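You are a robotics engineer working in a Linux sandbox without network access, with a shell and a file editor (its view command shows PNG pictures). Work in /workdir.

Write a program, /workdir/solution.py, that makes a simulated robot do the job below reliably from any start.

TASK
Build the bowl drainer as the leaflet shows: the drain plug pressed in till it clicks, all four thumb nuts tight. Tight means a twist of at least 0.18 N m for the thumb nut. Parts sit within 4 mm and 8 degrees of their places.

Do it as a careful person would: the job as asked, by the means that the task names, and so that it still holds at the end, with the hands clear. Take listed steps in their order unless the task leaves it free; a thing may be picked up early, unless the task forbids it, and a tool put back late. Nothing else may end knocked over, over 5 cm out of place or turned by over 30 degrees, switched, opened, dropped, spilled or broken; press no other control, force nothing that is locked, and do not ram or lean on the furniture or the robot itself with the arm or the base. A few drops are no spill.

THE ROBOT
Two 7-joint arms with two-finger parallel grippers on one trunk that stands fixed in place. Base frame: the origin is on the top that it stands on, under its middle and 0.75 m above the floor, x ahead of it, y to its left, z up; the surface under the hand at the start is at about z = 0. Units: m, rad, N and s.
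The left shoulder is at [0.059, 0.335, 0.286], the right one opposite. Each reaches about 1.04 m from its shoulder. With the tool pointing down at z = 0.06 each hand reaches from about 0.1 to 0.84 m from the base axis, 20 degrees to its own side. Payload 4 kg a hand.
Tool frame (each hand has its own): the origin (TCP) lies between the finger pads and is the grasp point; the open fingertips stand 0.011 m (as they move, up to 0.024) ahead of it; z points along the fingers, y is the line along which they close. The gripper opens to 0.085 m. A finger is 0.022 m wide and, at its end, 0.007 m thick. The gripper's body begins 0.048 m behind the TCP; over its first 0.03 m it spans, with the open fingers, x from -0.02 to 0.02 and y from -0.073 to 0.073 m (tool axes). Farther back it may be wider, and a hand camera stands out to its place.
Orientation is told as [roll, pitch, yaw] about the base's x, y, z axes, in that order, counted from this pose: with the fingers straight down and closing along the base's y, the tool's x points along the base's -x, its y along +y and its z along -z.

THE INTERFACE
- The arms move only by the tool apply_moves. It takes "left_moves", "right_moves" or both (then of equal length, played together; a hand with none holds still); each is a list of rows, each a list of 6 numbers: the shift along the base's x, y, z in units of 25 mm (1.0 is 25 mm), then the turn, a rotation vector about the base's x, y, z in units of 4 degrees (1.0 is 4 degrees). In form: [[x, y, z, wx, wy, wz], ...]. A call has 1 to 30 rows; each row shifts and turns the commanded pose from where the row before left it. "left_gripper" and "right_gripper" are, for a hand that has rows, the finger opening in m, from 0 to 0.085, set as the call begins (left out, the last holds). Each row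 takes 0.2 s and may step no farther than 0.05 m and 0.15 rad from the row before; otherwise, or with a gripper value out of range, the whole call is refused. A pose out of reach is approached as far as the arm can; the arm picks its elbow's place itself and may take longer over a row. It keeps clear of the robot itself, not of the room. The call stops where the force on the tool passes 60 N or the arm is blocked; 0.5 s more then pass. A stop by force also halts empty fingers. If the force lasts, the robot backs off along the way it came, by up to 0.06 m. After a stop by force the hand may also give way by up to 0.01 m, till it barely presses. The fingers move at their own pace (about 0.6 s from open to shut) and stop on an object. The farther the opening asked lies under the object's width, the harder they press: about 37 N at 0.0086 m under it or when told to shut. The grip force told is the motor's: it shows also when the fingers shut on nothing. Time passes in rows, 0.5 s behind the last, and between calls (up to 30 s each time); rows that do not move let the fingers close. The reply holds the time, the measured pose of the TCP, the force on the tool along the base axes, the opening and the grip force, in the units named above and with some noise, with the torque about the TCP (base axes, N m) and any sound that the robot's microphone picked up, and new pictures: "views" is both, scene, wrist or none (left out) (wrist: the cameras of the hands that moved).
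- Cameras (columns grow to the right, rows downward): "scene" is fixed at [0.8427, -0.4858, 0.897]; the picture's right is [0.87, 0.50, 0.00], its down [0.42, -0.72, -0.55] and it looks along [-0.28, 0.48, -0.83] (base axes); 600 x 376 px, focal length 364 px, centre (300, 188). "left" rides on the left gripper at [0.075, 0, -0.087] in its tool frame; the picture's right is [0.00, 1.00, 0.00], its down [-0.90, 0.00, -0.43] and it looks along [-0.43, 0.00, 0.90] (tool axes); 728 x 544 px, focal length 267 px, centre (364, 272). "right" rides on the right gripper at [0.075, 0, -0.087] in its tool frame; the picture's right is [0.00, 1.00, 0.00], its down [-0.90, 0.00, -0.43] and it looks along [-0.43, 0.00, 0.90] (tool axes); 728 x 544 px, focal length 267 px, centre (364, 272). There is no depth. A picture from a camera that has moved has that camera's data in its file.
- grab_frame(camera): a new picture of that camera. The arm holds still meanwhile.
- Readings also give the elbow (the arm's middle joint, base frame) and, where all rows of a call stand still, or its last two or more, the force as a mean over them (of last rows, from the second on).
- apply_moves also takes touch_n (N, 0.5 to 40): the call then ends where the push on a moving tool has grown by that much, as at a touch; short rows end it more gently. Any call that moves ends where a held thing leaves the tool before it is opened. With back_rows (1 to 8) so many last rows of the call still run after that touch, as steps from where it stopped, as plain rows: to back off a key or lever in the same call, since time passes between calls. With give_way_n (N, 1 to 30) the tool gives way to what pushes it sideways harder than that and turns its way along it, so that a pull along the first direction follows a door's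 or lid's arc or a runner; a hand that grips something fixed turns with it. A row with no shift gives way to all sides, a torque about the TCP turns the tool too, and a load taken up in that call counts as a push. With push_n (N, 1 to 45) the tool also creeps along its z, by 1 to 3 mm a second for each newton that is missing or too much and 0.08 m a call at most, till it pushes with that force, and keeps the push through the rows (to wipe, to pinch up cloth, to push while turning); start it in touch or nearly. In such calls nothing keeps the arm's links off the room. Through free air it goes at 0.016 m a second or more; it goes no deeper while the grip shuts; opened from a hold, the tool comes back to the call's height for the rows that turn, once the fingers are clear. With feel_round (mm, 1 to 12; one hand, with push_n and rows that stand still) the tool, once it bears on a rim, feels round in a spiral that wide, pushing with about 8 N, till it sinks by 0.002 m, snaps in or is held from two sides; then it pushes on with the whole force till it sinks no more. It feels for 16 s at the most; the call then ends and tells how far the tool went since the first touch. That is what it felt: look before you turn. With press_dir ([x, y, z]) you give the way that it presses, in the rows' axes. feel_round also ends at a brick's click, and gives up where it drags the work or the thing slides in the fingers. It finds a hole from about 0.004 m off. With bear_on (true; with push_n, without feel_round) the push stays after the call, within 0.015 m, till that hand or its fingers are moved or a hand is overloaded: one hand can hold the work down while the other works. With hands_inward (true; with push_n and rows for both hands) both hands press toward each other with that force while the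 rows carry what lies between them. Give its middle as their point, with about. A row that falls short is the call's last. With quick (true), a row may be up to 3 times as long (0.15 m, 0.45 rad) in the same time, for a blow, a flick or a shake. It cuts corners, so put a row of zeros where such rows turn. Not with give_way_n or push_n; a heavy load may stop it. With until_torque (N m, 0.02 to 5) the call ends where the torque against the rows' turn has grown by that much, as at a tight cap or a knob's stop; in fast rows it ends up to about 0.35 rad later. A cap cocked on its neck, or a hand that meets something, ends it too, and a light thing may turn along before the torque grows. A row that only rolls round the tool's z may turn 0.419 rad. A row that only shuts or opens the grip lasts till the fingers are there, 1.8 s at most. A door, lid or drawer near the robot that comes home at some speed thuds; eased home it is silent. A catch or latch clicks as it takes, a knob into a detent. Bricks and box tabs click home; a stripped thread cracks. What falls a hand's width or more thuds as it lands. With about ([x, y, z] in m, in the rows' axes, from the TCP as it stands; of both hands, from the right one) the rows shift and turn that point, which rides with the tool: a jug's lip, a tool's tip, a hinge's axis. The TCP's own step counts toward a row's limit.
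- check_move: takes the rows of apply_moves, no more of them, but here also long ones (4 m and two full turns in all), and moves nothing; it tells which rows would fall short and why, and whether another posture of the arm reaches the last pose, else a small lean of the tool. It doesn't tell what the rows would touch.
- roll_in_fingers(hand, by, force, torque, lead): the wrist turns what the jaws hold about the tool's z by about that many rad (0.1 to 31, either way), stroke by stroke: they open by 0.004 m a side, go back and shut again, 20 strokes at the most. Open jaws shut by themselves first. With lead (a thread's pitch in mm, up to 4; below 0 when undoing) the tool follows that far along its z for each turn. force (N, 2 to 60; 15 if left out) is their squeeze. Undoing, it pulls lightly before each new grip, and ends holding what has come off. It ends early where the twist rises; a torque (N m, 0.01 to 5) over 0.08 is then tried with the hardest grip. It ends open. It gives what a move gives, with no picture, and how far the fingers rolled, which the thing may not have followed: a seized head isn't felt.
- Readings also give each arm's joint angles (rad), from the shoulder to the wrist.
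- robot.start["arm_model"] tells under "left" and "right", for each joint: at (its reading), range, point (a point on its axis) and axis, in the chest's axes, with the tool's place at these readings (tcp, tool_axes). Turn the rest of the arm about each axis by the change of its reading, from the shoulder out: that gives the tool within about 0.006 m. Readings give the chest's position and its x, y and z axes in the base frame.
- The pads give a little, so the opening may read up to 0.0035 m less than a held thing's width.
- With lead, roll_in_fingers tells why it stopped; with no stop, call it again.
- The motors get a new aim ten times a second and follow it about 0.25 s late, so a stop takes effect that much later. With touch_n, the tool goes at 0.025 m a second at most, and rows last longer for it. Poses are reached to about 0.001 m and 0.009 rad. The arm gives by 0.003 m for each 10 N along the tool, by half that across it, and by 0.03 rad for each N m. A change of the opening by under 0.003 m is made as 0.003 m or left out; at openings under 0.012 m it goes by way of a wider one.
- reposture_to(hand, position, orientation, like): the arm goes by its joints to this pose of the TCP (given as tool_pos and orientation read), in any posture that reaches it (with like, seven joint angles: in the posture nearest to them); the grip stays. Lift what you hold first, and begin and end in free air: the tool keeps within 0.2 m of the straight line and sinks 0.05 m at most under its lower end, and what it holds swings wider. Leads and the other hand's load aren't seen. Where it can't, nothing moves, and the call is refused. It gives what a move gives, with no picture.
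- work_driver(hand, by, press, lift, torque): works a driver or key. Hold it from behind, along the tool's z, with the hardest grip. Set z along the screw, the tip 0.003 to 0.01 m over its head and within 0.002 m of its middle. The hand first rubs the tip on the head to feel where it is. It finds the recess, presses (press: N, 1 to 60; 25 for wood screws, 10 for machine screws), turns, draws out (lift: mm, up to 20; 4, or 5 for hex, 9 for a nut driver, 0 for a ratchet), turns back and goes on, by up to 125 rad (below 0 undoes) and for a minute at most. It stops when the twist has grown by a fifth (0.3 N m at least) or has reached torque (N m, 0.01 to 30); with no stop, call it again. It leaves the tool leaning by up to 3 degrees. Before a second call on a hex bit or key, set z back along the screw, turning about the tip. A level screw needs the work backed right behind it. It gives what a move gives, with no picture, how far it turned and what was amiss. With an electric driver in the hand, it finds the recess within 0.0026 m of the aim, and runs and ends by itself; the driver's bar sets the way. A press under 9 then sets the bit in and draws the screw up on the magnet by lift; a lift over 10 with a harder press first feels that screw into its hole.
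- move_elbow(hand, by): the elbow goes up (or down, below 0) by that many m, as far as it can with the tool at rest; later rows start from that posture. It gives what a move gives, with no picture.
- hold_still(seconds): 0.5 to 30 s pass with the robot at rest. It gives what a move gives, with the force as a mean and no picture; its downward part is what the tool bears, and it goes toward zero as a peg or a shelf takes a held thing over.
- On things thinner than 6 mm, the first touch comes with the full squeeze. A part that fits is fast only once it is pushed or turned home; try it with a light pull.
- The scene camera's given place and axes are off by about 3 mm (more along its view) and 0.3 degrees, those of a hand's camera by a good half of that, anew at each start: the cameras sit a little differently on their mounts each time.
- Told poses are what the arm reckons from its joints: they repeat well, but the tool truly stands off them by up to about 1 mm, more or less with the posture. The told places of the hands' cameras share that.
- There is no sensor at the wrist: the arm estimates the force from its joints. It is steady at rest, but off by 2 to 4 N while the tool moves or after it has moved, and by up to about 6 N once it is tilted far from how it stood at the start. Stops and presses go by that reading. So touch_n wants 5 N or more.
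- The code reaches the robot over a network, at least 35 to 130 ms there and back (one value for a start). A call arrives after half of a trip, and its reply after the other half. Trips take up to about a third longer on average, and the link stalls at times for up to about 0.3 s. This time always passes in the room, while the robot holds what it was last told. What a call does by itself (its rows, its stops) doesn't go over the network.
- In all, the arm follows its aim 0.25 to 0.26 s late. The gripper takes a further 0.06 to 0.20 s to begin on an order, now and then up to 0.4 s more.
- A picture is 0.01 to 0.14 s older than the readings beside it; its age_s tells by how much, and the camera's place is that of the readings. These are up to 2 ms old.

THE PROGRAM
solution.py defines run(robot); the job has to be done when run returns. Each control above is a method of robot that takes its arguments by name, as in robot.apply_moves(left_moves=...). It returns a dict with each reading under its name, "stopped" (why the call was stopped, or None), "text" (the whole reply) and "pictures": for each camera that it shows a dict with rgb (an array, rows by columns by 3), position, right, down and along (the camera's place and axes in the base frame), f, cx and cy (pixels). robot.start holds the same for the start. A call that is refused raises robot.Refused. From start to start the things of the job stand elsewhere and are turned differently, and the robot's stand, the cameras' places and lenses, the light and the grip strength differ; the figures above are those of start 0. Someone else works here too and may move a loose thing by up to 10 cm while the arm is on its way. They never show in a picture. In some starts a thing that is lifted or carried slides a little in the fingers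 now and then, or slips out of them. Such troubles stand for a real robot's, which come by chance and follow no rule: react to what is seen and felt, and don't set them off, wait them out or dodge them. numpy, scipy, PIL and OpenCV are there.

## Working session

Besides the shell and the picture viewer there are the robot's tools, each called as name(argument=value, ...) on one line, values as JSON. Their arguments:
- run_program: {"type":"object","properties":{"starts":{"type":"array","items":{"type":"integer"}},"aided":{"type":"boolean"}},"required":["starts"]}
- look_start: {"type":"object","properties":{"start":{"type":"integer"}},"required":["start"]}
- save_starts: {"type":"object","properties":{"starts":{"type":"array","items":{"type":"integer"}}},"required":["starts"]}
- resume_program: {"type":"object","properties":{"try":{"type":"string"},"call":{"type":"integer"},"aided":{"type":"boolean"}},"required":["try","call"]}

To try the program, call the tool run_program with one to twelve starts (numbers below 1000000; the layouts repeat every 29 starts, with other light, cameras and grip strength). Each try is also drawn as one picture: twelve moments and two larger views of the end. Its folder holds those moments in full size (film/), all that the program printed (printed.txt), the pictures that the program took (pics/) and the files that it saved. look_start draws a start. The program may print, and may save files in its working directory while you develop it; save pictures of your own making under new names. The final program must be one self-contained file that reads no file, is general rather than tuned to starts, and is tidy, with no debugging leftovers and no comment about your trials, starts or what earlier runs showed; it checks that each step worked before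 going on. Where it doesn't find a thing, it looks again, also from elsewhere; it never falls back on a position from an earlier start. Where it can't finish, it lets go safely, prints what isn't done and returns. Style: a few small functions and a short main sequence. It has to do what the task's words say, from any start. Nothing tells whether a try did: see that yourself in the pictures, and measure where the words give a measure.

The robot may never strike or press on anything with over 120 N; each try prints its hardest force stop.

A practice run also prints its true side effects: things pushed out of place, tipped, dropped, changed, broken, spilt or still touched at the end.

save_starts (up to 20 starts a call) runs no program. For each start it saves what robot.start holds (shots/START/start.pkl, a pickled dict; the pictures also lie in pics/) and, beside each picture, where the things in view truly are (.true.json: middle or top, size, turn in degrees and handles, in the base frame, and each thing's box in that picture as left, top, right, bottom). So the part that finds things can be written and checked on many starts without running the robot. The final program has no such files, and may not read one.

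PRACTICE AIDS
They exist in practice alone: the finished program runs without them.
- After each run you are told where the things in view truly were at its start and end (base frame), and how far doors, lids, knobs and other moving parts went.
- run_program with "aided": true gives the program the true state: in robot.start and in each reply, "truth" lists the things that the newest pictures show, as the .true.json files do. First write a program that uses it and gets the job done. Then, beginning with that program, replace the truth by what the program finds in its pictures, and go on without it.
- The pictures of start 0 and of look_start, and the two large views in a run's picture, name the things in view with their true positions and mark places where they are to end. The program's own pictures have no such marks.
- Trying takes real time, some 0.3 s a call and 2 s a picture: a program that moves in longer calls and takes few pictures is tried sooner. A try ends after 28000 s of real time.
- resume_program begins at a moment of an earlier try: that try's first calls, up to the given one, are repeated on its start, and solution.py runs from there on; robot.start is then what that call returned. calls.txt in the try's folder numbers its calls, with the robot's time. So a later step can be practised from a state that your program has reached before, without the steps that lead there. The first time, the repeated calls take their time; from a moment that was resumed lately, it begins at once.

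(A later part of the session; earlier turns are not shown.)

```bash
cd /workdir; cat src/g_arm.py src/h_world.py
```

```text
# ---------------------------------------------------------------- the arms

WRIST, MARKS = wrist(), finger_marks()
DOWN = np.diag([-1.0, 1.0, -1.0])
OPEN = 0.085


class Trouble(Exception):
    """A step did not go as planned; the part has to be looked at again."""


def between(first, second, step, rolls=0):
    """Tool poses from the first (left out) to the second, with so many whole rolls on the way."""
    swing = unit(np.cross(first[:3, 2], second[:3, 2])) * angle(first[:3, 2], second[:3, 2])
    roll = heading((rot(swing) @ first[:3, :3]).T @ second[:3, :3]) + 2 * np.pi * rolls
    turn = np.hypot(np.linalg.norm(swing), roll)
    count = int(np.ceil(max(apart(first, second) / step, turn / min(0.14, 8 * step), 0.1)))
    return [pose(first[:3, 3] + share * (second - first)[:3, 3], rot(swing * share) @ first[:3, :3] @ rot(UP * roll * share))
            for share in np.arange(1, count + 1) / count]


class Arm:
    """One arm with its gripper and camera; load is the part that it carries, held that part's pose in the hand."""

    def __init__(self, robot, side):
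        self.robot, self.side, self.load, self.held, self.shunned = robot, side, None, None, []
        model, start = robot.start["arm_model"][side], robot.start
        points, axes, tool_axes = (np.array(model[key]) for key in ("point", "axis", "tool_axes"))
        self.shoulder = points[1] + start["chest position"]
        self.upper, self.fore = (np.linalg.norm(points[k + 2] - points[k]) for k in (1, 3))
        self.hand = np.linalg.norm(points[5] - model["tcp"])
        hinge = tool_axes @ np.cross(points[5] - points[3], tool_axes[2])
        self.spin = -np.sign(axes[6] @ tool_axes[2])
        self.roll_zero = model["at"][6] - self.spin * np.arctan2(hinge[1], hinge[0])
        self.easy = list(model["at"])
        self.parking = pose(self.shoulder * [1, 1, 0] + [0.25, 0.22 * np.sign(self.shoulder[1]), 0.36], DOWN)
        self.mount = self.calibrate(start["pictures"][side])
        self.note(start)

    @staticmethod
    def calibrate(picture):
        """The camera's true place on the hand, from where the open fingers stand in its picture."""
        marks, quality = fit(MARKS, np.eye(4), [View(picture, CAMERA)], spread(2.5, 0.15), about=CAMERA[:3, 3])
        return inverse(marks) @ CAMERA if quality > 0.6 else CAMERA

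    def note(self, reply):
        """Takes this arm's readings, and its picture if there is one, from a reply."""
        self.reply, self.gap = reply, reply[self.side + "_finger_gap"]
        self.joints, self.force = reply[self.side + "_joint angles"], np.array(reply[self.side + "_force"])
        turn = Rotation.from_euler("xyz", reply[self.side + "_orientation"]).as_matrix() @ DOWN
        picture = reply.get("pictures", {}).get(self.side)
        self.tool = pose(reply[self.side + "_tool_pos"], told_place(picture)[:3, :3] @ CAMERA[:3, :3].T if picture else turn)
        self.view = picture and View(picture, self.tool @ self.mount, self.tool, self.gap)
        return reply

    def bodies(self, tool):
        """The shapes that ride along with the tool."""
        if self.load:
            return [(gripper(round(self.gap / MM)), tool), (WRIST, tool), (self.load.shape, tool @ self.held)]
        return [(gripper(85), shifted(tool, tool[:3, 2] * 0.013)), (WRIST, tool)]

    def posture(self, tool):
        """With the elbow up: the wrist's distance from the shoulder, its bend, and the last joint's angle."""
        reach = tool[:3, 3] - self.hand * tool[:3, 2] - self.shoulder
        distance = np.sqrt(reach @ reach)
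        way = reach / distance
        along = min(1.0, max(-1.0, (self.fore ** 2 - self.upper ** 2 + distance ** 2) / (2 * distance * self.fore)))
        x, y, z = (way * along - (UP - way * way[2]) * np.sqrt((1 - along ** 2) / (1.0001 - way[2] ** 2))) @ tool[:3, :3]
        roll = self.roll_zero + self.spin * np.arctan2(-x, y)
        return distance, np.arctan2(np.hypot(x, y), z), (roll + np.pi) % (2 * np.pi) - np.pi

    def strain(self, tool):
        """How awkward a pose is for this arm; infinite where it is out of reach."""
        distance, bend, roll = self.posture(tool)
        if not (0.26 < distance < 0.715 and 0.2 < bend < 1.92 and abs(roll) < 2.9 and tool[2, 2] < -0.4):
            return np.inf
        return (max(0, distance - 0.66) / 0.03 + max(0, 0.33 - distance) / 0.04 + max(0, bend - 1.7) / 0.1
                + max(0, 0.55 - bend) / 0.1 + max(0, abs(roll) - 2.6) / 0.2 + abs(roll) / 20
                + sum(4 for other in self.shunned if apart(tool, other) < 0.02 and twist(tool, other) < 0.15))

    def within_reach(self, tool):
        reach = tool[:3, 3] - self.hand * tool[:3, 2] - self.shoulder
        over = np.linalg.norm(reach[:2]) - np.sqrt(max(0.718 ** 2 - reach[2] ** 2, 0.01))
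        return shifted(tool, -max(over, 0) * unit(reach * [1, 1, 0]))

    def sweep(self, first, second):
        """The poses from one to another, rolling the way round that the last joint allows."""
        rolls = [self.posture(tool)[2] for tool in [self.tool, first] + between(first, second, 0.04)]
        whole = self.spin * np.round(np.unwrap([self.joints[6]] + rolls)[-1] / (2 * np.pi))
        return [self.within_reach(tool) for tool in [first] + between(first, second, 0.04, whole)]

    def follow(self, path, gap=None, look=False, rest=0, **options):
        """Moves through the poses and then stands for some rows; tells why it stopped early, if it did."""
        rows = [np.r_[(b - a)[:3, 3] / 0.025, np.degrees(rotvec(b[:3, :3] @ a[:3, :3].T)) / 4].tolist()
                for a, b in zip([self.tool] + path, path)] + [[0.0] * 6] * (rest + look)
        if gap is not None:
            options[self.side + "_gripper"] = float(np.clip(gap, 0, OPEN))
        for first in range(0, len(rows), 30):
            if look and first + 30 >= len(rows):
                options["views"] = "wrist"
            if self.note(self.robot.apply_moves(**{self.side + "_moves": rows[first:first + 30]}, **options))["stopped"]:
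                return self.reply["stopped"]
        return None

    def go(self, *goals, step=0.015, **options):
        """Moves in straight lines through the goals."""
        return self.follow([tool for a, b in zip((self.tool,) + goals, goals) for tool in between(a, b, step)], **options)

    def press(self, force, rows, **options):
        """Pushes straight down with a force."""
        return self.follow([], rest=rows, push_n=force, press_dir=[0, 0, -1], **options)

    def repose(self, goal):
        """Goes to a pose by the joints, with the elbow up."""
        like = self.easy[:6] + [float(self.posture(goal)[2])]
        turn = Rotation.from_matrix(goal[:3, :3] @ DOWN).as_euler("xyz").tolist()
        self.note(self.robot.reposture_to(hand=self.side, position=goal[:3, 3].tolist(), orientation=turn, like=like))

    def at(self, goal, distance=5 * MM, turn=0.05):
        return apart(self.tool, goal) < distance and twist(self.tool, goal) < turn

    def heard(self, sound):
        return sound in self.reply["text"].lower()


# ---------------------------------------------------------------- the bench and what lies on it

MAT_SHAPE = mat()
LEAFLET = Shape().solid([(x, y, z) for x in (-280, 340) for y, z in ((175, 0), (325, 285), (430, 285), (430, 0))], DARK).done(10)


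class Thing:
    """A part of the kit: where it is (None if that is not known) and, once fitted, where it sits on the tray."""

    def __init__(self, kind):
        self.kind, self.shape, self.place, self.seat, self.lost_at = kind, kind.shape, None, None, None

    @property
    def middle(self):
        return carry(self.place, self.shape.middle)

    def lose(self, near):
        self.place, self.lost_at = None, near * [1, 1, 0]


def distance(shape, place, other, where):
    """About how far two placed shapes are apart, if they are near each other."""
    least = 0.05
    for solid, body, frame in ((shape, other, inverse(place) @ where), (other, shape, inverse(where) @ place)):
        points = carry(frame, body.hull_points)
        points = points[((points > solid.low - 0.02) & (points < solid.high + 0.02)).all(1)]
        if len(points):
            least = min(least, solid.clearance(points).min())
    return least


def levelled(place, rest, kind):
    """The pose nearest to this one in which a part lies as in rest."""
    now = max((place[:3, :3] @ (rest @ twin)[2, :3] for twin in kind.twins), key=lambda up: up[2])
    return turned(place, unit(np.cross(now, UP)) * angle(now, UP), carry(place, kind.shape.middle))


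class Bench:
    """The mat, the leaflet behind it and the parts of the kit, as far as they have been seen."""

    def __init__(self):
        self.mat, self.things = None, [Thing(kind) for kind, count in KIT.items() for _ in range(count)]
        self.tray = self.things[0]

    def bodies(self, *but):
        return [(thing.shape, thing.place) for thing in self.things if thing.place is not None and thing not in but]

    def obstacles(self, *but):
        return self.bodies(*but) + ([] if self.mat is None else [(LEAFLET, self.mat)])

    def missing(self, kind):
        return [thing for thing in self.things if thing.kind is kind and thing.place is None]

    def move_tray(self, place):
        self.tray.place = place
        for thing in self.things:
            if thing.seat is not None:
                thing.place = place @ thing.seat

    def floor(self, points):
        """The height of the mat or the table under these points."""
        return MAT * (np.abs(carry(inverse(self.mat), points)[..., :2]) < MAT_SHAPE.high[:2]).all(-1)

    def on_table(self, points):
        """Whether a part could lie at these points: on the table, before or beside the leaflet."""
        x, y, _ = np.moveaxis(carry(inverse(self.mat), points), -1, 0)
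        return (y > -0.215) & ((y < 0.19) | (np.abs(x - 0.03) > 0.3))

    def grounded(self, shape, place, others=()):
        """The pose, raised or lowered till the shape touches what is under it."""
        points = carry(place, shape.hull_points)
        under = self.floor(points)
        for other, where in others:
            under = np.maximum(under, other.top_under(points, where))
        return shifted(place, UP * (under - points[:, 2]).max())

    def settled(self, shape, place, others=()):
        """The pose into which the shape would tip from this one."""
        def height(trial):
            return carry(trial, shape.middle)[2]
        place, step = self.grounded(shape, place, others), np.radians(6)
        for _ in range(12):
            best = min((self.grounded(shape, turned(place, rot(UP * k * np.pi / 2) @ self.mat[:3, 0] * step,
                                                    carry(place, shape.middle)), others) for k in range(4)), key=height)
            place, step = (best, step) if height(best) < height(place) - 0.02 * MM else (place, step / 3)
            if step < 0.01:
                break
        return place

    def clearance(self, bodies, but=()):
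        """The least distance of these placed shapes from the leaflet and the parts."""
        least = 0.05
        for (shape, place), (other, where) in itertools.product(bodies, self.obstacles(*but)):
            if np.linalg.norm(carry(place, shape.middle) - carry(where, other.middle)) < shape.radius + other.radius + 0.01:
                least = min(least, distance(shape, place, other, where))
        return least

    def headroom(self, bodies):
        """The least height of these placed shapes over the mat or the table."""
        points = np.vstack([carry(place, shape.corners) for shape, place in bodies])
        edge = np.max([self.floor(points + side * self.mat[:3, k] * 2 * MM) for k in (0, 1) for side in (-1, 1)], 0)
        return (points[:, 2] - edge).min()

    def roofed(self, bodies, but):
        """Whether something stands over these placed shapes, so that they cannot come straight down."""
        points = np.vstack([carry(place, shape.hull_points) for shape, place in bodies])
        return any((shape.top_under(points, place, 4 * MM) > points[:, 2] + 0.01).any()
                   for shape, place in self.bodies(*but) if place[2, 3] > 0.05)

    def crowding(self, hold, place, but):
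        """How little room the hand has at a hold on a part in this place; infinite where it has none."""
        tool = place @ hold.tool
        ahead = tool[:3, 2] * (finger_tip(hold.width) - finger_tip(hold.opening))
        hand = [(gripper(round(hold.opening / MM)), shifted(tool, ahead)), (WRIST, tool)]
        below = self.headroom(hand) / MM
        beside = self.clearance(hand, but) / MM if below > 0.3 and not self.roofed(hand, but) else -np.inf
        return max(0, 2 - below) + max(0, 4 - beside) ** 2 / 5 if beside > -3 else np.inf

    def clear_height(self, arm, tools):
        """The height at which the hand and its load pass over everything at these poses."""
        margin = 18 * MM
        points = np.vstack([carry(place, shape.hull_points[::2]) for tool in tools for shape, place in arm.bodies(at_height(tool, 0))])
        height = MAT + margin - points[:, 2].min()
        for shape, place in self.obstacles():
            corners = carry(place, shape.corners)
            low, high = corners.min(0) - 1.5 * margin, corners.max(0) + 1.5 * margin
            near = points[((points[:, :2] > low[:2]) & (points[:, :2] < high[:2])).all(1) & (points[:, 2] + height < high[2])]
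            if len(near):
                height = max(height, (np.minimum(shape.top_under(near, place, margin), high[2]) - near[:, 2]).max())
        return height

    def free_spots(self, shape):
        """Places on the mat that have room round them, the roomiest near its middle first."""
        grid = carry(self.mat, [(x, y, 0) for x in np.arange(-0.36, 0.37, 0.02) for y in np.arange(-0.12, 0.13, 0.02)])
        room = np.min([other.clearance(carry(inverse(where), grid + UP * 0.012)) for other, where in self.obstacles()], 0)
        worth = np.minimum(room - shape.radius, 0.05) - 0.08 * np.linalg.norm(grid - self.mat[:3, 3], axis=1)
        spots = []
        for k in np.argsort(-worth):
            if room[k] > min(shape.radius, 0.03) and all(np.linalg.norm(grid[k] - spot) > 0.05 for spot in spots):
                spots.append(grid[k])
        return spots

    def find_mat(self, views):
        """Finds the mat; its y axis points to the leaflet, on the robot's side."""
        guesses = Evidence(views, [], flat(0.55), (0.9, 1.2), 4 * MM).candidates(MAT_SHAPE, np.eye(4), np.pi, 3)
        place, quality = max((fit(MAT_SHAPE, guess, views, spread((8, 8, 0), (0, 0, 1))) for _, guess in guesses), key=lambda f: f[1])
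        if quality > 0.4:
            self.mat = place @ flat(yaw=np.pi * (place[:3, 1] @ place[:3, 3] > 0))

    def measure(self, thing, guess, views, doubt=4):
        """The best fit of a loose part near a guess: lying level, or tipped over an edge."""
        shape, others, middle = thing.shape, self.bodies(thing), carry(guess, thing.shape.middle)
        shares = {view: view.shows(shape, guess) for view in views}
        views = sorted((view for view in views if shares[view] > 0.35),
                       key=lambda view: np.linalg.norm(view.frame[:3, 3] - middle) / view.focal / shares[view])[:3]
        if not views:
            return guess, 0.0
        props = [body for body in self.bodies(thing) if body[0] is TRAY.shape and distance(shape, guess, *body) < 0.01]
        turn = min(np.degrees(doubt * MM / shape.radius), 12)
        rest = min(thing.kind.rests, key=lambda rest: abs(rest[2, 2] - guess[2, 2]))
        level = self.grounded(shape, levelled(guess, rest, thing.kind), props)
        fits = [fit(shape, level, views, spread((doubt, doubt, 0.4), (0.3, 0.3, turn)), others)]
        if thing.kind is not TRAY and (fits[0][1] < 0.6 or self.uneven(shape, fits[0][0])):
            tried = [level]
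            for start in [guess] + [self.settled(shape, shifted(fits[0][0], side * 6 * MM * self.mat[:3, k]), props)
                                    for k in (0, 1) for side in (-1, 1)]:
                if all(twist(start, other) > 0.07 or abs(start[2, 3] - other[2, 3]) > 3 * MM for other in tried):
                    tried.append(start)
                    place, quality = fit(shape, start, views, spread((doubt, doubt, 1.5), turn), others)
                    floating = apart(place, self.grounded(shape, place, props))
                    fits.append((place, quality - 0.03 - 10 * max(0, floating - 2 * MM)))
        return max(fits, key=lambda f: f[1])

    def uneven(self, shape, place):
        """Whether the ground under the shape has a step in it."""
        points = carry(place, shape.corners)
        return np.ptp(self.floor(points)) > 0 or points[:, 2].min() > MAT + 2 * MM

    def find(self, kind, views, frame, size, rests):
        """Looks in a patch of the bench for the parts of this kind whose place is not known."""
        missing = self.missing(kind)
        if not missing:
            return
        evidence = Evidence(views, self.bodies(), frame, size)
        guesses = sorted(((score, guess, rest is not kind.rests[0]) for rest in rests for score, guess in evidence.candidates(
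            kind.shape, rest, 2 * np.pi / (kind.repeats if abs(rest[2, 2]) > 0.999 else 1), len(missing) + 4, self.on_table)),
            key=lambda guess: -guess[0])[:2 * len(missing) + 2 * len(rests)]
        fits = [(place, quality - 0.04 * odd) for score, guess, odd in guesses if score > 0.55 * guesses[0][0]
                for place, quality in [self.measure(missing[0], guess, views)]]
        log("find", kind.name, [(round(float(s), 2), round(float(q), 2), (carry(p, kind.shape.middle) / MM).round().astype(int).tolist(), round(np.degrees(angle(p[:3, 2], UP)))) for (s, _, _), (p, q) in zip(guesses, fits)])
        for place, quality in sorted(fits, key=lambda f: -f[1]):
            if missing and quality > 0.5 and self.clearance([(kind.shape, place)]) > -2 * MM:
                missing.pop().place = place
```

```bash
cd /workdir; cat src/i_plan.py src/j_work.py; cat z_dev.py; cat build.sh
```

```text
# ---------------------------------------------------------------- planning

Move = collections.namedtuple("Move", "arm hold thing start goal seat")


def cheapest(options, appraise):
    """The best outcome of options that are listed with a least cost; appraising them is slow."""
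    best = np.inf, None
    for option in sorted(options, key=lambda option: option[0]):
        if option[0] < best[0]:
            best = min(best, appraise(*option), key=lambda outcome: outcome[0])
    return best


def plan(bench, arms, starts, goals, ways):
    """The cost of the easiest move from one of the starts (part, pose) to one of the goals (seat, pose), and that move."""
    things = [thing for thing, _ in starts]
    kind = things[0].kind

    def stances(arm, hold, places):
        options = [(max(arm.strain(tool), arm.strain(shifted(tool, UP * (kind.entry + 0.03)))), label, place @ twin)
                   for label, place in places for twin in kind.twins for tool in [place @ twin @ hold.tool] if tool[2, 2] < -0.4]
        return [option for option in options if option[0] < np.inf]

    def appraise(_, arm, hold, takes, puts):
        release = hold._replace(opening=min(hold.opening, hold.width + 10 * MM))
        take_cost, take = cheapest(takes, lambda cost, thing, place: (cost + bench.crowding(hold, place, [thing]), (thing, place)))
        if take is None:
            return np.inf, None
        put_cost, put = cheapest(puts, lambda cost, seat, place: (cost + bench.crowding(release, place, take[:1]), (place, seat)))
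        return hold.cost + 0.3 * arm.at(arm.parking) + take_cost + put_cost, put and Move(arm, hold, *take, *put)

    options = []
    for arm, hold in itertools.product(arms, ways):
        takes = stances(arm, hold, starts)
        puts = takes and stances(arm, hold, goals)
        if puts:
            options.append((hold.cost + sum(min(stance[0] for stance in side) for side in (takes, puts)), arm, hold, takes, puts))
    return cheapest(options, appraise)


def next_move(bench, arms, kind, free_seats):
    """A move that fits a loose part of this kind or, failing that, lays one where and how it is better taken."""
    starts = [(thing, thing.place) for thing in bench.things if thing.kind is kind and thing.place is not None and thing.seat is None]
    goals = [(seat, bench.tray.place @ seat) for seat in free_seats]
    best = plan(bench, arms, starts, goals, kind.holds)
    upturned = all(place[2, 2] < -0.5 for _, place in starts)
    rest = kind.rests[-2 if upturned and len(kind.rests) > 2 else 0]
    for spot in bench.free_spots(kind.shape)[:8]:
        if best[0] < 6:
            break
        places = [flat(*spot[:2], 0, heading(bench.mat) + yaw) @ rest for yaw in np.arange(8) * np.pi / 4]
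        places = [(None, place) for place in places if bench.clearance([(kind.shape, place)]) > 8 * MM]
        cost, move = plan(bench, arms, starts, places, kind.all_holds)
        if cost + 3 < best[0]:
            onward = 0 if upturned else plan(bench, arms, [(move.thing, move.goal)], goals, kind.holds)[0]
            best = min(best, (cost + onward + 3, move), key=lambda outcome: outcome[0])
    if best[1] is None:
        raise Trouble(f"no way to take the {kind.name} to its place")
    log("plan", kind.name, round(best[0], 2), best[1].arm.side, "relay" * (best[1].seat is None))
    return best[1]


# ---------------------------------------------------------------- the work

TRIES = 2


class Worker:
    """Both arms at the bench."""

    def __init__(self, robot):
        self.robot, self.bench = robot, Bench()
        self.arms = [Arm(robot, side) for side in ("left", "right")]

    def travel(self, arm, goal, **options):
        """Goes up and over everything, to the goal or as near above it as is clear."""
        for other in self.arms:
            if other is not arm and not other.at(other.parking, 0.05, 4):
                self.pass_over(other, other.parking)
        self.pass_over(arm, goal, **options)

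    def pass_over(self, arm, goal, look=False, **options):
        goal = arm.within_reach(at_height(goal, max(goal[2, 3], self.bench.clear_height(arm, [goal]))))
        height = 0.0
        for _ in range(3):
            way = arm.sweep(*(at_height(end, max(end[2, 3], height)) for end in (arm.tool, goal)))
            height = max(height, self.bench.clear_height(arm, way))
        path = between(arm.tool, way[0], 0.02) + way + way[-1:] + between(way[-1], goal, 0.025)
        stopped = arm.follow(path, look=look, **options)
        self.mind_load(arm)
        if not stopped and not arm.at(goal):
            log("short", arm.side, arm.reply["text"])
            self.recover(arm, goal, height, look)
        elif stopped:
            raise Trouble(f"the {arm.side} arm was stopped: {stopped}")

    def recover(self, arm, goal, height, look):
        """Reaches a goal by the joints where the straight way fell short."""
        height = max(height + 0.06, goal[2, 3], arm.tool[2, 3])
        arm.go(arm.within_reach(at_height(arm.tool, height)))
        arm.shunned.append(goal)
        arm.repose(arm.within_reach(at_height(goal, height)))
        arm.go(goal, look=look)
        self.mind_load(arm)
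        if not arm.at(goal):
            raise Trouble(f"the {arm.side} arm does not get there")

    @staticmethod
    def mind_load(arm):
        """Notices a part that has slipped out of the fingers."""
        if arm.load and arm.gap < arm.grip - 6 * MM:
            thing, arm.load = arm.load, None
            thing.lose(arm.tool[:3, 3])
            raise Trouble(f"the {thing.kind.name} slipped out of the fingers")

    def look_at(self, point, height):
        """A picture of a point of the bench, from about so high above it."""
        def appraise(cost, arm, tool):
            return cost + 40 * max(0, self.bench.clear_height(arm, [tool]) - tool[2, 3]), (arm, tool)
        options = []
        for arm, yaw, lean in itertools.product(self.arms, np.arange(12) * np.pi / 6, (0, 0.3)):
            turn = rot(UP * yaw) @ DOWN @ rot(Y * lean)
            tool = pose(point - turn @ carry(CAMERA, np.array([0, -0.3, 1]) * height), turn)
            cost = arm.strain(tool) + 3 * lean + apart(tool, arm.tool) + 0.3 * twist(tool, arm.tool)
            options += [] if any(other.load for other in self.arms) and not arm.load else [(cost, arm, tool)]
        choice = cheapest(options, appraise)[1]
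        if choice is None:
            return []
        self.travel(*choice, look=True, gap=None if choice[0].load else OPEN)
        return [choice[0].view]

    def survey(self):
        """Looks the bench over and finds the parts."""
        bench, scene = self.bench, self.robot.start["pictures"]["scene"]
        views = [View(scene, told_place(scene))] + [arm.view for arm in self.arms]
        bench.find_mat(views)
        for side in (0.2, -0.2):
            if bench.mat is None:
                views += self.look_at(np.array([0.55, side, 0]), 0.45)
                bench.find_mat(views)
        if bench.mat is None:
            raise Trouble("the mat is not to be seen")
        for x, y in ((-0.33, 0.07), (-0.33, -0.09), (-0.11, -0.09), (-0.11, 0.07), (0.11, 0.07), (0.11, -0.09), (0.33, -0.09), (0.33, 0.07)):
            views += self.look_at(carry(bench.mat, (x, y, 0)), 0.27)
        bench.mat = fit(MAT_SHAPE, bench.mat, views[3:] or views, spread((3, 3, 0), (0, 0, 0.4)))[0]
        for kind in KIT:
            bench.find(kind, views, bench.mat, (1.1, 0.56), kind.rests)

    def search(self, kind):
        """Looks from place to place till one more part of this kind is found."""
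        bench, missing, views = self.bench, self.bench.missing(kind), []
        spots = list(carry(bench.mat, [(x, y, 0) for x in np.arange(0.42, -0.43, -0.14) for y in (0.11, -0.02, -0.15)]))
        for thing in missing:
            if thing.lost_at is not None:
                spots = [thing.lost_at] + sorted(spots, key=lambda spot: np.linalg.norm(spot - thing.lost_at))
        for spot in spots:
            views = views[-2:] + self.look_at(spot, 0.18 + kind.shape.radius)
            bench.find(kind, views, flat(*spot), np.full(2, 0.28), kind.rests)
            if len(bench.missing(kind)) < len(missing):
                return
        raise Trouble(f"a {kind.name} is not to be found")

    def relocate(self, thing, view):
        """Measures a loose part anew in a picture; looks round it if it is not where it was."""
        place, quality = self.bench.measure(thing, thing.place, [view])
        log("relocate", thing, place, quality)
        if quality > 0.45:
            thing.place = place
            return
        thing.lose(thing.middle)
        self.bench.find(thing.kind, [view], flat(*thing.lost_at), (0.3, 0.3), thing.kind.rests)
        raise Trouble(f"the {thing.kind.name} is not where it was")

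    def watch_tray(self, arm):
        """Measures the tray anew in the hand's picture."""
        bench, view = self.bench, arm.view
        others = [body for body in bench.bodies(bench.tray)] + arm.bodies(arm.tool)[2:]
        place, quality = fit(TRAY.shape, bench.tray.place, [view], spread((2, 2, 0.6), (0.15, 0.15, 0.6)), others)
        log("tray", bench.tray, place, quality)
        if quality > 0.45:
            bench.move_tray(place)
            return
        bench.tray.lose(bench.tray.middle)
        bench.find(TRAY, [view], flat(*bench.tray.lost_at), (0.3, 0.3), TRAY.rests)
        if bench.tray.place is None:
            self.search(TRAY)
        bench.move_tray(bench.tray.place)

    def watch_load(self, arm):
        """Measures in the hand's picture how the part lies in the fingers."""
        guess, fits = arm.tool @ arm.held, []
        pinch = carry(arm.tool, (0, 0, finger_tip(arm.gap) - 4 * MM))
        for penalty, errors in ((0, ((1.2, 0.4, 0.5), (0.6, 1.5, 0.6))), (0.12, ((4, 0.5, 4), (1, 7, 1)))):
            place, quality = fit(arm.load.shape, guess, [arm.view], spread(*errors, arm.tool), about=pinch)
            fits.append((place, quality - penalty))
        place, quality = max(fits, key=lambda f: f[1])
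        log("load", arm, fits)
        if quality > 0.35:
            arm.held = inverse(arm.tool) @ place

    def take(self, move):
        """Looks at the part from close by and grips it."""
        arm, hold, thing = move.arm, move.hold, move.thing
        thing.place = move.start
        self.travel(arm, move.start @ hold.tool, gap=OPEN, look=True)
        self.relocate(thing, arm.view)
        tool = thing.place @ hold.tool
        worse = self.bench.crowding(hold, thing.place, [thing]) - self.bench.crowding(hold, move.start, [thing])
        if apart(thing.place, move.start) > 0.012 or twist(thing.place, move.start) > 0.3 or worse > 1.5:
            raise Trouble(f"the {thing.kind.name} lies otherwise than it seemed")
        arm.go(at_height(tool, arm.tool[2, 3]), gap=hold.opening)
        arm.go(tool, step=5 * MM, touch_n=9)
        if arm.at(tool, 2.5 * MM):
            arm.follow([], gap=hold.width - 9 * MM, rest=1)
            if -4.5 * MM < arm.gap - hold.width < 2.5 * MM:
                arm.load, arm.held, arm.grip, thing.place = thing, inverse(hold.tool), arm.gap, None
                return
            arm.follow([], gap=hold.opening, rest=1)
        arm.shunned.append(tool)
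        self.withdraw(arm)
        raise Trouble(f"the fingers missed the {thing.kind.name}")

    def withdraw(self, arm, look=False):
        """Goes straight up till the hand is clear."""
        height = max(arm.tool[2, 3], self.bench.clear_height(arm, [arm.tool]))
        arm.go(shifted(arm.tool, UP * 0.012), arm.within_reach(at_height(arm.tool, height + 5 * MM)), look=look)

    def release(self, arm, look=False):
        thing, arm.load = arm.load, None
        thing.place = arm.tool @ arm.held
        arm.follow([], gap=arm.grip + 12 * MM, rest=1)
        self.withdraw(arm, look)

    def set_down(self, arm, place):
        """Lays the load on the bench."""
        self.travel(arm, place @ inverse(arm.held), look=True)
        self.watch_load(arm)
        tool = self.bench.grounded(arm.load.shape, place) @ inverse(arm.held)
        arm.go(at_height(tool, arm.tool[2, 3]), shifted(tool, -UP * 2 * MM), step=3 * MM, touch_n=6)
        self.mind_load(arm)
        self.release(arm)

    def aim(self, arm, seat):
        """Brings the load just over its seat, by pictures, and gives the tool's pose for the seated part."""
        kind = arm.load.kind
        self.travel(arm, self.bench.tray.place @ seat @ inverse(arm.held), look=True)
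        for _ in range(4):
            self.watch_load(arm)
            self.watch_tray(arm)
            home = self.bench.tray.place @ seat @ inverse(arm.held)
            hover = shifted(home, UP * (kind.entry + 7 * MM))
            aside = apart(at_height(hover, arm.tool[2, 3]), arm.tool)
            if aside < 3.5 * MM and arm.at(hover, 0.02):
                return home
            if aside > 0.012 and arm.within_reach(arm.tool) is arm.tool:
                self.travel(arm, home, look=True)
            else:
                arm.go(at_height(hover, max(arm.tool[2, 3] - 2 * aside, hover[2, 3])), hover, step=5 * MM, touch_n=9, look=True)
                self.mind_load(arm)
                if arm.view is None or not arm.at(hover):
                    self.withdraw(arm, look=True)
        raise Trouble(f"the {kind.name} does not get over its place")

    def insert(self, arm, home):
        """Lowers the load into its seat and presses it home; tells whether it went all the way."""
        kind = arm.load.kind
        arm.go(shifted(home, UP * (kind.entry + 5 * MM)), step=8 * MM)
        arm.go(shifted(home, UP * (kind.entry + 4 * MM)), shifted(home, -UP * 2 * MM), step=3 * MM, touch_n=7)
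        log("lowered", arm, home)
        self.mind_load(arm)
        if kind is NUT:
            return self.tighten(arm, home)
        if arm.tool[2, 3] - home[2, 3] > kind.entry - 3 * MM:
            arm.press(15, 3, feel_round=4)
            log("felt", arm, home)
        arm.press(32 if kind is PLUG else 20, 6)
        log("pressed", arm, home)
        self.mind_load(arm)
        return arm.tool[2, 3] - home[2, 3] < 3 * MM

    def tighten(self, arm, home):
        for _ in range(7):
            before = arm.tool[2, 3]
            arm.note(self.robot.roll_in_fingers(hand=arm.side, by=15.7, force=20, torque=0.27, lead=1.0))
            log("rolled", arm, home)
            if before - arm.tool[2, 3] < 1.2 * MM:
                break
        arm.grip = arm.gap - 8 * MM
        return True

    def carry_out(self, move):
        """Makes one move; tells whether it fitted the part."""
        arm, thing = move.arm, move.thing
        seat = inverse(self.bench.tray.place) @ move.goal
        self.take(move)
        if move.seat is None:
            self.set_down(arm, move.goal)
            return False
        for _ in range(3):
            if self.insert(arm, self.aim(arm, seat)):
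                self.release(arm, look=True)
                return self.inspect(arm, thing, seat)
            self.withdraw(arm)
        arm.shunned.append(move.goal @ move.hold.tool)
        raise Trouble(f"the {thing.kind.name} does not go in")

    def inspect(self, arm, thing, seat):
        """Checks in the hand's picture that a part sits where it belongs."""
        thing.seat = seat
        self.watch_tray(arm)
        place, quality = fit(thing.shape, thing.place, [arm.view], spread((1.5, 1.5, 2), 2), self.bench.bodies(thing))
        log("inspect", thing, place, quality)
        return True

    def fit_all(self, kind, seats):
        """Fits a part of this kind to each of the seats; gives the seats that stay empty."""
        free = list(seats)
        for _ in range(TRIES * (len(seats) + 1)):
            if not free:
                break
            move = None
            try:
                if len(self.bench.missing(kind)) == len(free):
                    self.search(kind)
                move = next_move(self.bench, self.arms, kind, free)
                if self.carry_out(move):
                    free = [seat for seat in free if seat is not move.seat]
            except (Trouble, self.robot.Refused) as trouble:
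                print(f"Trying again: {trouble}")
                if move and move.arm.load:
                    self.set_down(move.arm, move.start)
        return free


def run(robot):
    worker = Worker(robot)
    worker.survey()
    for kind, places in LEAFLET_STEPS:
        worker.fit_all(kind, places)
    for arm in worker.arms:
        worker.pass_over(arm, arm.parking)


# ---------------------------------------------------------------- development hooks
import time, pickle, os, traceback
REC = {"f": None, "t0": time.time(), "robot": None, "worker": None, "truth": {}}
np.set_printoptions(precision=1, suppress=True, linewidth=200)
def dump(*item):
    if REC["f"]: pickle.dump(item, REC["f"]); REC["f"].flush()
def slim(reply):
    r = dict(reply)
    r["pictures"] = {k: dict(p, rgb=cv2.imencode(".png", np.asarray(p["rgb"]))[1]) for k, p in reply.get("pictures", {}).items()}
    return r
def true_err(kind, place):
    c = [t for t in REC["truth"] if t["name"] == kind.name]
    if not c or place is None: return ""
    m = carry(place, kind.shape.middle); t = min(c, key=lambda t: np.linalg.norm(m - t["centre"]))
    return "err %s tilt %.0f/%s" % ((m - t["centre"]) / MM, np.degrees(angle(place[:3, 2], UP)), t["tilt"])
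def delta(a, b, frame=np.eye(4)):
    return "d%s r%s" % ((a - b)[:3, 3] @ frame[:3, :3] / MM, np.degrees(rotvec(a[:3, :3] @ b[:3, :3].T) @ frame[:3, :3]))
def state():
    w = REC["worker"]
    return dict(mat=w.bench.mat, things=[(t.kind.name, t.place, t.seat) for t in w.bench.things],
                arms=[(a.mount, a.load and w.bench.things.index(a.load), a.held) for a in w.arms])
def log(tag, *a):
    w = REC["worker"]
    if tag in ("relocate", "tray", "inspect"):
        thing, place, q = a
        print("  ", tag, thing.kind.name, "q%.2f" % q, delta(place, thing.place), true_err(thing.kind, place))
        dump(tag, w.bench.things.index(thing), place, q, state())
    elif tag == "load":
        arm, fits = a
        for place, q in fits:
            print("   load q%.2f" % q, delta(place, arm.tool @ arm.held, arm.tool), true_err(arm.load.kind, place))
        dump(tag, arm.side, fits, state())
    elif tag in ("lowered", "felt", "pressed", "rolled"):
        arm, home = a
        print("  ", tag, delta(arm.tool, home), "F", arm.force, "gap %.1f" % (arm.gap / MM))
    else:
        print("  ", tag, *a)
class Spy:
    def __init__(s, robot):
        s.r = robot; s.start = robot.start; s.Refused = robot.Refused; s.n = 0; s.last = time.time(); s.sim = 0; s.real = 0; s.pics = 0
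        REC["truth"] = robot.start.get("truth", [])
        dump("start", slim(robot.start))
    def __getattr__(s, name):
        def call(**k):
            t = time.time(); think = t - s.last
            try: r = getattr(s.r, name)(**k)
            except s.Refused as e:
                print("REFUSED", name, {a: b for a, b in k.items() if "moves" not in a}, e); s.last = time.time(); raise
            s.n += 1; s.last = time.time(); s.real += s.last - t; s.pics += len(r.get("pictures", {}))
            if r.get("pictures") and "truth" in r: REC["truth"] = r["truth"]
            known = ("time_s", "left_", "right_", "chest")
            extra = " | ".join(l for l in r["text"].split("\n") if l.strip() and not l.startswith(known) and ".png" not in l)
            print("#%d t%.1f [%.1f+%.1fs] %s" % (s.n, r.get("time_s", 0), think, s.last - t, name[:5]),
                  {a: (len(b) if "moves" in a else round(b, 4) if isinstance(b, float) else b) for a, b in k.items() if a not in ("like", "orientation", "position", "press_dir")}, r.get("stopped") or "", extra[:600])
            dump("call", s.n, name, k, slim(r))
            return r
        return call
_init = Worker.__init__
def _new_init(self, robot):
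    REC["worker"] = self; _init(self, robot)
Worker.__init__ = _new_init
_survey = Worker.survey
def _new_survey(self):
    _survey(self)
    for t in self.bench.things:
        print("   found", t.kind.name, None if t.place is None else t.middle / MM)
    dump("survey", state())
Worker.survey = _new_survey
_fit_all = Worker.fit_all
def _new_fit_all(self, kind, seats):
    print("=====", kind.name, "real %.0f" % (time.time() - REC["t0"]), "call", self.robot.n)
    dump("step", kind.name, self.robot.n, state())
    try: return _fit_all(self, kind, seats)
    except Exception:
        print(traceback.format_exc())
        if getattr(self.robot.r, "mock", 0): raise
        for arm in self.arms:
            if arm.load: self.release(arm)
        return seats
Worker.fit_all = _new_fit_all
_run = run
def run(robot):
    if not getattr(robot, "mock", 0): REC["f"] = open("rec.pkl", "wb")
    REC["t0"] = time.time(); spy = Spy(robot)
    try: _run(spy)
    finally: print("END real %.0f in calls %.0f calls %d pics %d" % (time.time() - REC["t0"], spy.real, spy.n, spy.pics))
cd /workdir; cat src/[a-z]_*.py z_dev.py $1 > solution.py; python3 -c "import solution"
```

```bash
cd /workdir; cat mock.py; cat lib.py; cat sum.sh clean.sh; ls runs runs/*
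```

```text
from lib import *
import lib,copy,time
exec(compile(open('/workdir/z_dev.py').read(),'/workdir/z_dev.py','exec'),lib.__dict__)
KINDS={k.name:k for k in KIT}
def S(): return Shape()
def look_solids(kind):
    sol=[(p,c,col) for p,c,col in kind.shape.solids]
    x=S()
    def hole(d,z0,z1,a=0,b=0): x.solid(ring(d,z0-.05,a,b)+ring(d,z1+.05,a,b),HOLE)
    if kind is TRAY:
        for s in SOCKETS: x.solid(block(13.2,13.2,29,30.05,*s),HOLE)
        hole(19,19,19.5,*DRAIN)
    if kind is SHELF:
        for a in(105,-105):
            for b in(64,-64): hole(7,0,11.3,a,b)
    if kind is RAIL:
        for b in(64,-64): hole(7.4,0,12.9,0,b)
    if kind is NUT:
        hole(6.4,0,15.8);sol=sol[1:]
        for k in range(8): x.solid([tuple(carry(flat(yaw=k*np.pi/4),(a,b,z))) for a,b in((0,0),(10.7,-4.43),(12.9,-1.3),(12.9,1.3),(10.7,4.43)) for z in(4.5,15.8)],TEAL)
    if kind is HOLDER:
        sol=[];x.solid(block(51,51,0,3),TEAL)
        for s in(-1,1): x.solid(block(51.6,2.9,0,69.5,0,s*24.35),TEAL).solid(block(2.9,51.6,0,69.5,s*24.35),TEAL)
    return sol+x.solids
LOOK={k:look_solids(k) for k in KIT}
COL={LIGHT:(190,190,188),TEAL:(20,125,125),DARK:(38,38,42),HOLE:(25,25,28),STEEL:(150,150,160),9:(58,58,66),8:(170,178,195)}
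def render(frame,pic,bodies,rng):
    H,W=pic['rgb'].shape[:2];f=pic['f'];c=np.array([pic['cx'],pic['cy']])-.5
    zb=np.full((H,W),9,'f4');im=np.full((H,W,3),110,'f4');back=inverse(frame);sun=unit(np.array([.3,.5,.8]))
    for solids,T in bodies:
        M=back@T
        for planes,corners,col in solids:
            P=carry(M,corners)
            if P[:,2].max()<.01: continue
            if P[:,2].min()<.01: u0,v0,u1,v1=0,0,W,H
            else:
                q=P[:,:2]/P[:,2:]*f+c;u0,v0=np.maximum(np.floor(q.min(0)).astype(int),0);u1,v1=np.minimum(np.ceil(q.max(0)).astype(int)+1,(W,H))
            if u1<=u0 or v1<=v0: continue
            n=(planes[:,:3]@M[:3,:3].T).astype('f4');d=(planes[:,3]-n@M[:3,3]).astype('f4')
            x=((np.arange(u0,u1)-c[0])/f).astype('f4')[None];y=((np.arange(v0,v1)-c[1])/f).astype('f4')[:,None]
            near=np.zeros((v1-v0,u1-u0),'f4');far=near+9;idx=np.zeros(near.shape,'u1')
            for k in range(len(n)):
                r=n[k,0]*x+(n[k,1]*y+n[k,2]);t=-d[k]/np.where(r==0,1e-9,r)
                m=(r<0)&(t>near);near[m]=t[m];idx[m]=k;far=np.where(r>0,np.minimum(far,t),far)
            hit=(near<far)&(near>0.005)&(near<zb[v0:v1,u0:u1]);zb[v0:v1,u0:u1][hit]=near[hit]
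            nw=planes[:,:3]@T[:3,:3].T;sh=.62+.25*nw@sun+.15*nw[:,2]
            im[v0:v1,u0:u1][hit]=(sh[:,None]*np.array(COL[col]))[idx[hit]]
    return np.clip(cv2.GaussianBlur(im,(0,0),.7)+rng.normal(size=(H,W,1))*1.5,0,255).astype('u1')
def true_bench(st,rng):
    B=Bench();tr=truth(st);t=[t for t in tr if t['name']=='drip tray'][0]
    B.mat=flat(*t['centre'][:2],0,np.radians(t['yaw']))@flat(0,-.06)
    for t in tr:
        k=KINDS[t['name']];th=B.missing(k)[0];yaw=np.radians(t['yaw'])
        rest=k.rests[0] if t['tilt']<25 else min(k.rests,key=lambda r:abs(np.degrees(np.arccos(r[2,2]))-t['tilt']))
        if k is LEG: yaw+=np.pi
        if k is NUT and 25<t['tilt']<60:
            x,y,_=carry(inverse(B.mat),t['centre']);yaw=heading(B.mat)+(np.pi/2*np.sign(y) if abs(abs(y)-.16)<abs(abs(x)-.44) else np.pi*(x<0))
            rest=pose(rotation=rot(Y*np.radians(t['tilt'])));rest=shifted(rest,-carry(rest,k.shape.middle))@flat(yaw=rng.uniform(0,1))
        T=B.grounded(k.shape,flat(*t['centre'][:2],0,yaw)@rest)
        th.place=B.settled(k.shape,T) if 3<t['tilt']<25 else T
    for k in KIT:
        for th in B.missing(k):
            while 1:
                T=B.mat@flat(rng.uniform(.1,.42),rng.uniform(-.14,.1),0,rng.uniform(0,6))@k.rests[0]
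                if B.clearance([(k.shape,T)])>.012: th.place=T;break
    return B
class Refused(Exception): pass
class Mock:
    mock=1;Refused=Refused
    def __init__(s,st,trouble=''):
        s.rng=np.random.default_rng(st);s.B=true_bench(st,s.rng);s.S=start(st);s.t=0;s.hits=[];s.trouble=trouble;s.done=set()
        class R: start=s.S
        s.A={d:Arm(R,d) for d in('left','right')}
        for a in s.A.values(): a.gap=a.ask=OPEN;a.q=a.joints[6];a.mount=CAMERA;a.fine=a.posture(a.tool)[2]
        s.start=s.reply(['left','right','scene']);s.start['arm_model']=s.S['arm_model']
    def place(s,th):
        for a in s.A.values():
            if a.load is th: return a.tool@a.held
        return th.place
    def reply(s,cams=(),stopped=None,text=''):
        r=dict(stopped=stopped,text=text,time_s=s.t,pictures={});r['chest position']=s.S['chest position']
        for d,a in s.A.items():
            r[d+'_tool_pos']=a.tool[:3,3].round(4).tolist();r[d+'_orientation']=Rotation.from_matrix(a.tool[:3,:3]@DOWN).as_euler('xyz').round(3).tolist()
            r[d+'_force']=[0,0,0];r[d+'_finger_gap']=a.gap;r[d+'_joint angles']=[0]*6+[a.q]
        for d in cams:
            p=dict(s.S['pictures'][d]);F=told_place(p) if d=='scene' else s.A[d].tool@CAMERA
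            bodies=[(LOOK[t.kind],s.place(t)) for t in s.B.things]+[([(a,b,9) for a,b,_ in MAT_SHAPE.solids],s.B.mat),
                ([(a,b,8) for a,b,_ in S().solid(block(1600,1000,-30,0,0,295),0).solids+S().solid([(x,y,z) for x in(-200,200) for y,z in((215,0),(365,265),(370,0))],0).solids],s.B.mat)]
            bodies+=[(gripper(round(a.gap/MM)).solids,a.tool) for a in s.A.values()]
            p.update(rgb=render(F,p,bodies,s.rng),position=F[:3,3],right=F[:3,0],down=F[:3,1],along=F[:3,2]);r['pictures'][d]=p
            if os.environ.get('PICS'): cv2.imwrite('v/m%03d.png'%getattr(s,'np',0),p['rgb'][:,:,::-1]);s.np=getattr(s,'np',0)+1
        r['truth']=[dict(name=t.kind.name,centre=carry(s.place(t),t.shape.middle),tilt=round(np.degrees(angle(s.place(t)[:3,2],UP)))) for t in s.B.things]
        return r
    def column(s,th,T):
        for kind,seats in LEAFLET_STEPS:
            for seat in seats if kind is th.kind else []:
                for tw in kind.twins:
                    G=s.B.tray.place@seat@tw;d=(T-G)[:3,3]
                    if np.hypot(*d[:2])<1.6*MM and (twist(T,G)<.06 or kind in(NUT,PLUG) and T[2,2]>.995): return G,seat@tw
        return None,None
    def blocked(s,a,tool):
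        hand=[(gripper(round(a.gap/MM)),tool),(WRIST,tool)]
        if s.B.headroom(hand)<-.5*MM and min(carry(tool,hand[0][0].corners)[:,2]-s.B.floor(carry(tool,hand[0][0].corners)))<-.5*MM: return 'hand-ground'
        for th in s.B.things:
            if th.place is not None:
                for sh,T in hand:
                    if np.linalg.norm(carry(T,sh.middle)-th.middle)<sh.radius+th.shape.radius and distance(sh,T,th.shape,th.place)<-1.5*MM: return 'hand-'+th.kind.name
        if a.load:
            T=tool@a.held;G,_=s.column(a.load,T)
            if G is not None: return 'seat' if T[2,3]<G[2,3]+(5*MM if a.load.kind is NUT else 0) else None
            if s.B.grounded(a.load.shape,T)[2,3]>T[2,3]+.5*MM: return 'load-ground'
            if s.B.clearance([(a.load.shape,T)])<-.5*MM: return 'load-thing'
    def grip(s,a,ask):
        a.ask=ask
        if a.load:
            if ask>a.gap:
                th=a.load;T=a.tool@a.held;a.load=None;G,seat=s.column(th,T);a.gap=ask
                if G is not None and T[2,3]-G[2,3]<th.kind.entry: th.place,th.seat=G,seat
                else:
                    th.place=s.B.settled(th.shape,T,s.B.bodies(th))
                    if T[2,3]-th.place[2,3]>4*MM: s.hits.append('dropped %s %.0f'%(th.kind.name,(T[2,3]-th.place[2,3])/MM))
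            return
        if ask<a.gap:
            for th in s.B.things[1:]:
                if th.place is None: continue
                P=carry(inverse(a.tool)@th.place,np.vstack([th.shape.points,th.shape.corners]));tip=finger_tip(ask+9*MM)
                P=P[(np.abs(P[:,0])<.011)&(P[:,2]<tip)&(P[:,2]>tip-.037)&(np.abs(P[:,1])<a.gap/2+.002)]
                if len(P) and np.ptp(P[:,1])>ask:
                    a.load=th;a.held=shifted(inverse(a.tool)@th.place,-Y*(P[:,1].max()+P[:,1].min())/2);a.gap=np.ptp(P[:,1])-MM;th.place=th.seat=None;return
        a.gap=ask
    def disturb(s,a,speed):
        if 'move' in s.trouble and not a.load and speed>.01:
            for th in s.B.things:
                if th.kind not in s.done and th.seat is None and th.place is not None and np.linalg.norm(th.middle-a.tool[:3,3])<.12 and s.rng.random()<.3:
                    for _ in range(20):
                        T=shifted(th.place,rot(UP*s.rng.uniform(0,7))@X*s.rng.uniform(.03,.1))
                        if th.kind is not TRAY: T=s.B.settled(th.shape,T)
                        if s.B.clearance([(th.shape,T)],[th])>.004 and s.B.on_table(T[:3,3]):
                            print('** moved',th.kind.name,(T-th.place)[:3,3]/MM);s.B.move_tray(T) if th.kind is TRAY else setattr(th,'place',T);s.done.add(th.kind);break
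        if a.load and speed>.012 and a.load not in s.done and s.rng.random()<.03:
            th=a.load
            if 'drop' in s.trouble and s.rng.random()<.5:
                s.done.add(th)
                for k in range(100):
                    T=s.B.grounded(th.shape,flat(*(a.tool[:2,3]+s.rng.normal(size=2)*(.02+.002*k)),0,s.rng.uniform(0,7))@th.kind.rests[s.rng.integers(len(th.kind.rests))])
                    T=s.B.settled(th.shape,T)
                    if s.B.clearance([(th.shape,T)])>.002 and s.B.on_table(T[:3,3]): break
                print('** dropped',th.kind.name,T[:3,3]/MM,T[2,2]);th.place=T;a.load=None;a.gap=a.ask;return 'the held thing left the tool'
            if 'slide' in s.trouble:
                s.done.add(th);a.held=shifted(turned(a.held,Y*s.rng.normal()*.08,np.array([0,0,.018])),a.tool[2,:3]*[1,0,1]*-.003);print('** slid',th.kind.name)
    def apply_moves(s,left_moves=None,right_moves=None,left_gripper=None,right_gripper=None,views=None,touch_n=None,push_n=None,press_dir=None,feel_round=None,**k):
        d='left' if left_moves else 'right';a=s.A[d];rows=np.array(left_moves or right_moves);g=left_gripper if d=='left' else right_gripper
        if not 1<=len(rows)<=30 or np.linalg.norm(rows[:,:3],axis=1).max()*.025>.05 or np.linalg.norm(rows[:,3:],axis=1).max()*np.radians(4)>.15: raise Refused('row too long')
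        if g is not None: s.grip(a,g);s.t+=.5
        stopped=None;text='';s.t+=.6
        if push_n:
            rows=np.tile([0,0,-.04,0,0,0],(60,1));s.t-=10;touch_n=1
        for row in rows:
            goal=pose(a.tool[:3,3]+row[:3]*.025,rot(np.radians(row[3:]*4))@a.tool[:3,:3]);step=apart(goal,a.tool)
            s.t+=max(.2,step/.025 if touch_n else 0)
            dist,bend,roll=a.posture(goal);q=a.fine+(roll-a.fine+np.pi)%(2*np.pi)-np.pi
            if dist>.732 or bend>2.03 or abs(q)>3.5: text='row fell short %.2f %.2f %.2f'%(dist,bend,q);s.hits.append(text);break
            for tool in between(a.tool,goal,MM if touch_n and goal[2,3]<a.tool[2,3] and s.blocked(a,goal) else .02) if step>1e-5 or twist(goal,a.tool)>1e-4 else []:
                why=s.blocked(a,tool)
                if why and not(tool[2,3]>a.tool[2,3]+.5*apart(tool,a.tool) and s.blocked(a,a.tool)):
                    if why not in('seat','load-ground') or not touch_n: s.hits.append(why+('(touch)' if touch_n else ''));print('** HIT',why)
                    if touch_n: stopped='touch';break
                a.tool=tool
            a.fine=q;a.q=float(np.clip(q,-3.05,3.05))
            stopped=stopped or s.disturb(a,step)
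            if stopped: break
        if push_n: stopped=None;text='a click' if a.load and s.column(a.load,a.tool@a.held)[0] is not None else ''
        return s.reply([d] if views else [],stopped,text)
    def reposture_to(s,hand,position,orientation,like):
        a=s.A[hand];a.tool=pose(position,Rotation.from_euler('xyz',orientation).as_matrix()@DOWN);a.q=a.fine=a.posture(a.tool)[2];s.t+=4;return s.reply()
    def roll_in_fingers(s,hand,by,**k):
        a=s.A[hand];s.t+=20
        if a.load:
            G,_=s.column(a.load,a.tool@a.held)
            if G is not None: a.tool=shifted(a.tool,UP*(G-a.tool@a.held)[2,3])
            s.grip(a,a.gap+.008)
        return s.reply(text='it is tight')
    def hold_still(s,seconds): s.t+=seconds;return s.reply()
if __name__=='__main__':
    for st in map(int,sys.argv[1:]):
        m=Mock(st,os.environ.get('T',''));t=time.time();lib.run(m)
        print('RESULT',st,'sim %.0f real %.0f'%(m.t,time.time()-t),'unseated',[t.kind.name for t in m.B.things[1:] if t.seat is None],'hits',collections.Counter(m.hits),flush=True)
import os,sys
os.environ['OMP_NUM_THREADS']='1';os.environ['OPENBLAS_NUM_THREADS']='1'
import glob
exec(compile(''.join(open(f).read() for f in sorted(glob.glob('/workdir/src/[a-z]_*.py'))),'/workdir/all.py','exec'))
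open('/workdir/all.py','w').write(''.join(open(f).read() for f in sorted(glob.glob('/workdir/src/[a-z]_*.py'))))
cv2.setNumThreads(1)
from dev import *
from mont import mont
def draw(v,items,scale=2,gamma=1):
    im=cv2.resize((255*(v.image[:,:,::-1].clip(0,255)/255)**gamma).astype('u1'),None,fx=scale,fy=scale,interpolation=cv2.INTER_CUBIC)
    for sh,T in items:
        e=v.edges(sh,T,[(m,U) for m,U in items if U is not T],3000)
        for p in e.pixels: cv2.circle(im,tuple(((p+.5)*scale*8-4).astype(int)),5,(0,0,255),-1,shift=3)
    return im
def start_views(st):
    S=start(st);V=[View(S['pictures']['scene'],told_place(S['pictures']['scene']))]
    M=finger_marks();M.middle=CAMERA[:3,3]
    for side in('left','right'):
        p=S['pictures'][side];tool=pose(S[side+'_tool_pos'],told_place(p)[:3,:3]@CAMERA[:3,:3].T)
        P,q=fit(M,np.eye(4),[View(p,CAMERA)],spread(2.5,.15))
        V.append(View(p,tool@inverse(P)@CAMERA,tool,S[side+'_finger_gap']))
    return V
def log(*a): print(*a)
_mounts={}
def run_view(run,name,gap=.085):
    side=name.split('_')[1]
    if (run,side) not in _mounts: _mounts[run,side]=Arm.calibrate(load_pic(f'/workdir/runs/{run}/pics/000_{side}.png'))
    p=load_pic(f'/workdir/runs/{run}/pics/{name}.png');tool=told_place(p)@inverse(CAMERA)
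    return View(p,tool@_mounts[run,side],tool,gap)
def zoom(v,items,point,r=55,scale=5,gamma=.55):
    im=draw(v,items,scale,gamma);x,y=(v.project(np.array(point))[0]*scale).astype(int);R=r*scale
    return cv2.copyMakeBorder(im,R,R,R,R,cv2.BORDER_CONSTANT)[y:y+2*R,x:x+2*R]
grep -hE "plan|Trying|HIT|RESULT|END|short|Error|Trace|found.*None|\*\*" "$@" | cut -c1-250
sed -E "s/(left|right) joints allow a turn about the tool's z of: \[[^]]*\]( \| )?//; s/; the commanded pose now lies on the row's line, as far along as the tool got//g; s/\| stopped in row.*//; s/the force on the tool changed by as much as was asked/TOUCH/; s/stopped in row [0-9]+ \((left|right) hand\): the force on the tool changed by as much as was asked//; s/hardest press of base, trunk or arm so far/HARD/; s/_moves//; s/'//g; s/, views: wrist/ V/; s/(left|right)_gripper/g/; s/stops so far/st/; s/apply //" "$@" | grep -vE '^#[0-9]+ t[0-9.]+ \[[^]]*\] \{(left|right): [0-9]+(, g: [0-9.]+)?( V)?\} *(HARD: [0-9]+ N \| st: [0-9]+)? *$' | awk '/^   load/{if(l){l=0;next} l=1} {print}'
runs:
003_start1
004_start1
005_start0
006_start0
006_start17

runs/003_start1:
calls.txt
film
film.png
pics
printed.txt
solution.py

runs/004_start1:
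calls.txt
film
film.png
pics
printed.txt
solution.py

runs/005_start0:
calls.txt
film
film.png
pics
printed.txt
solution.py

runs/006_start0:
calls.txt
film
film.png
pics
printed.txt
solution.py

runs/006_start17:
calls.txt
film
film.png
pics
printed.txt
solution.py
```

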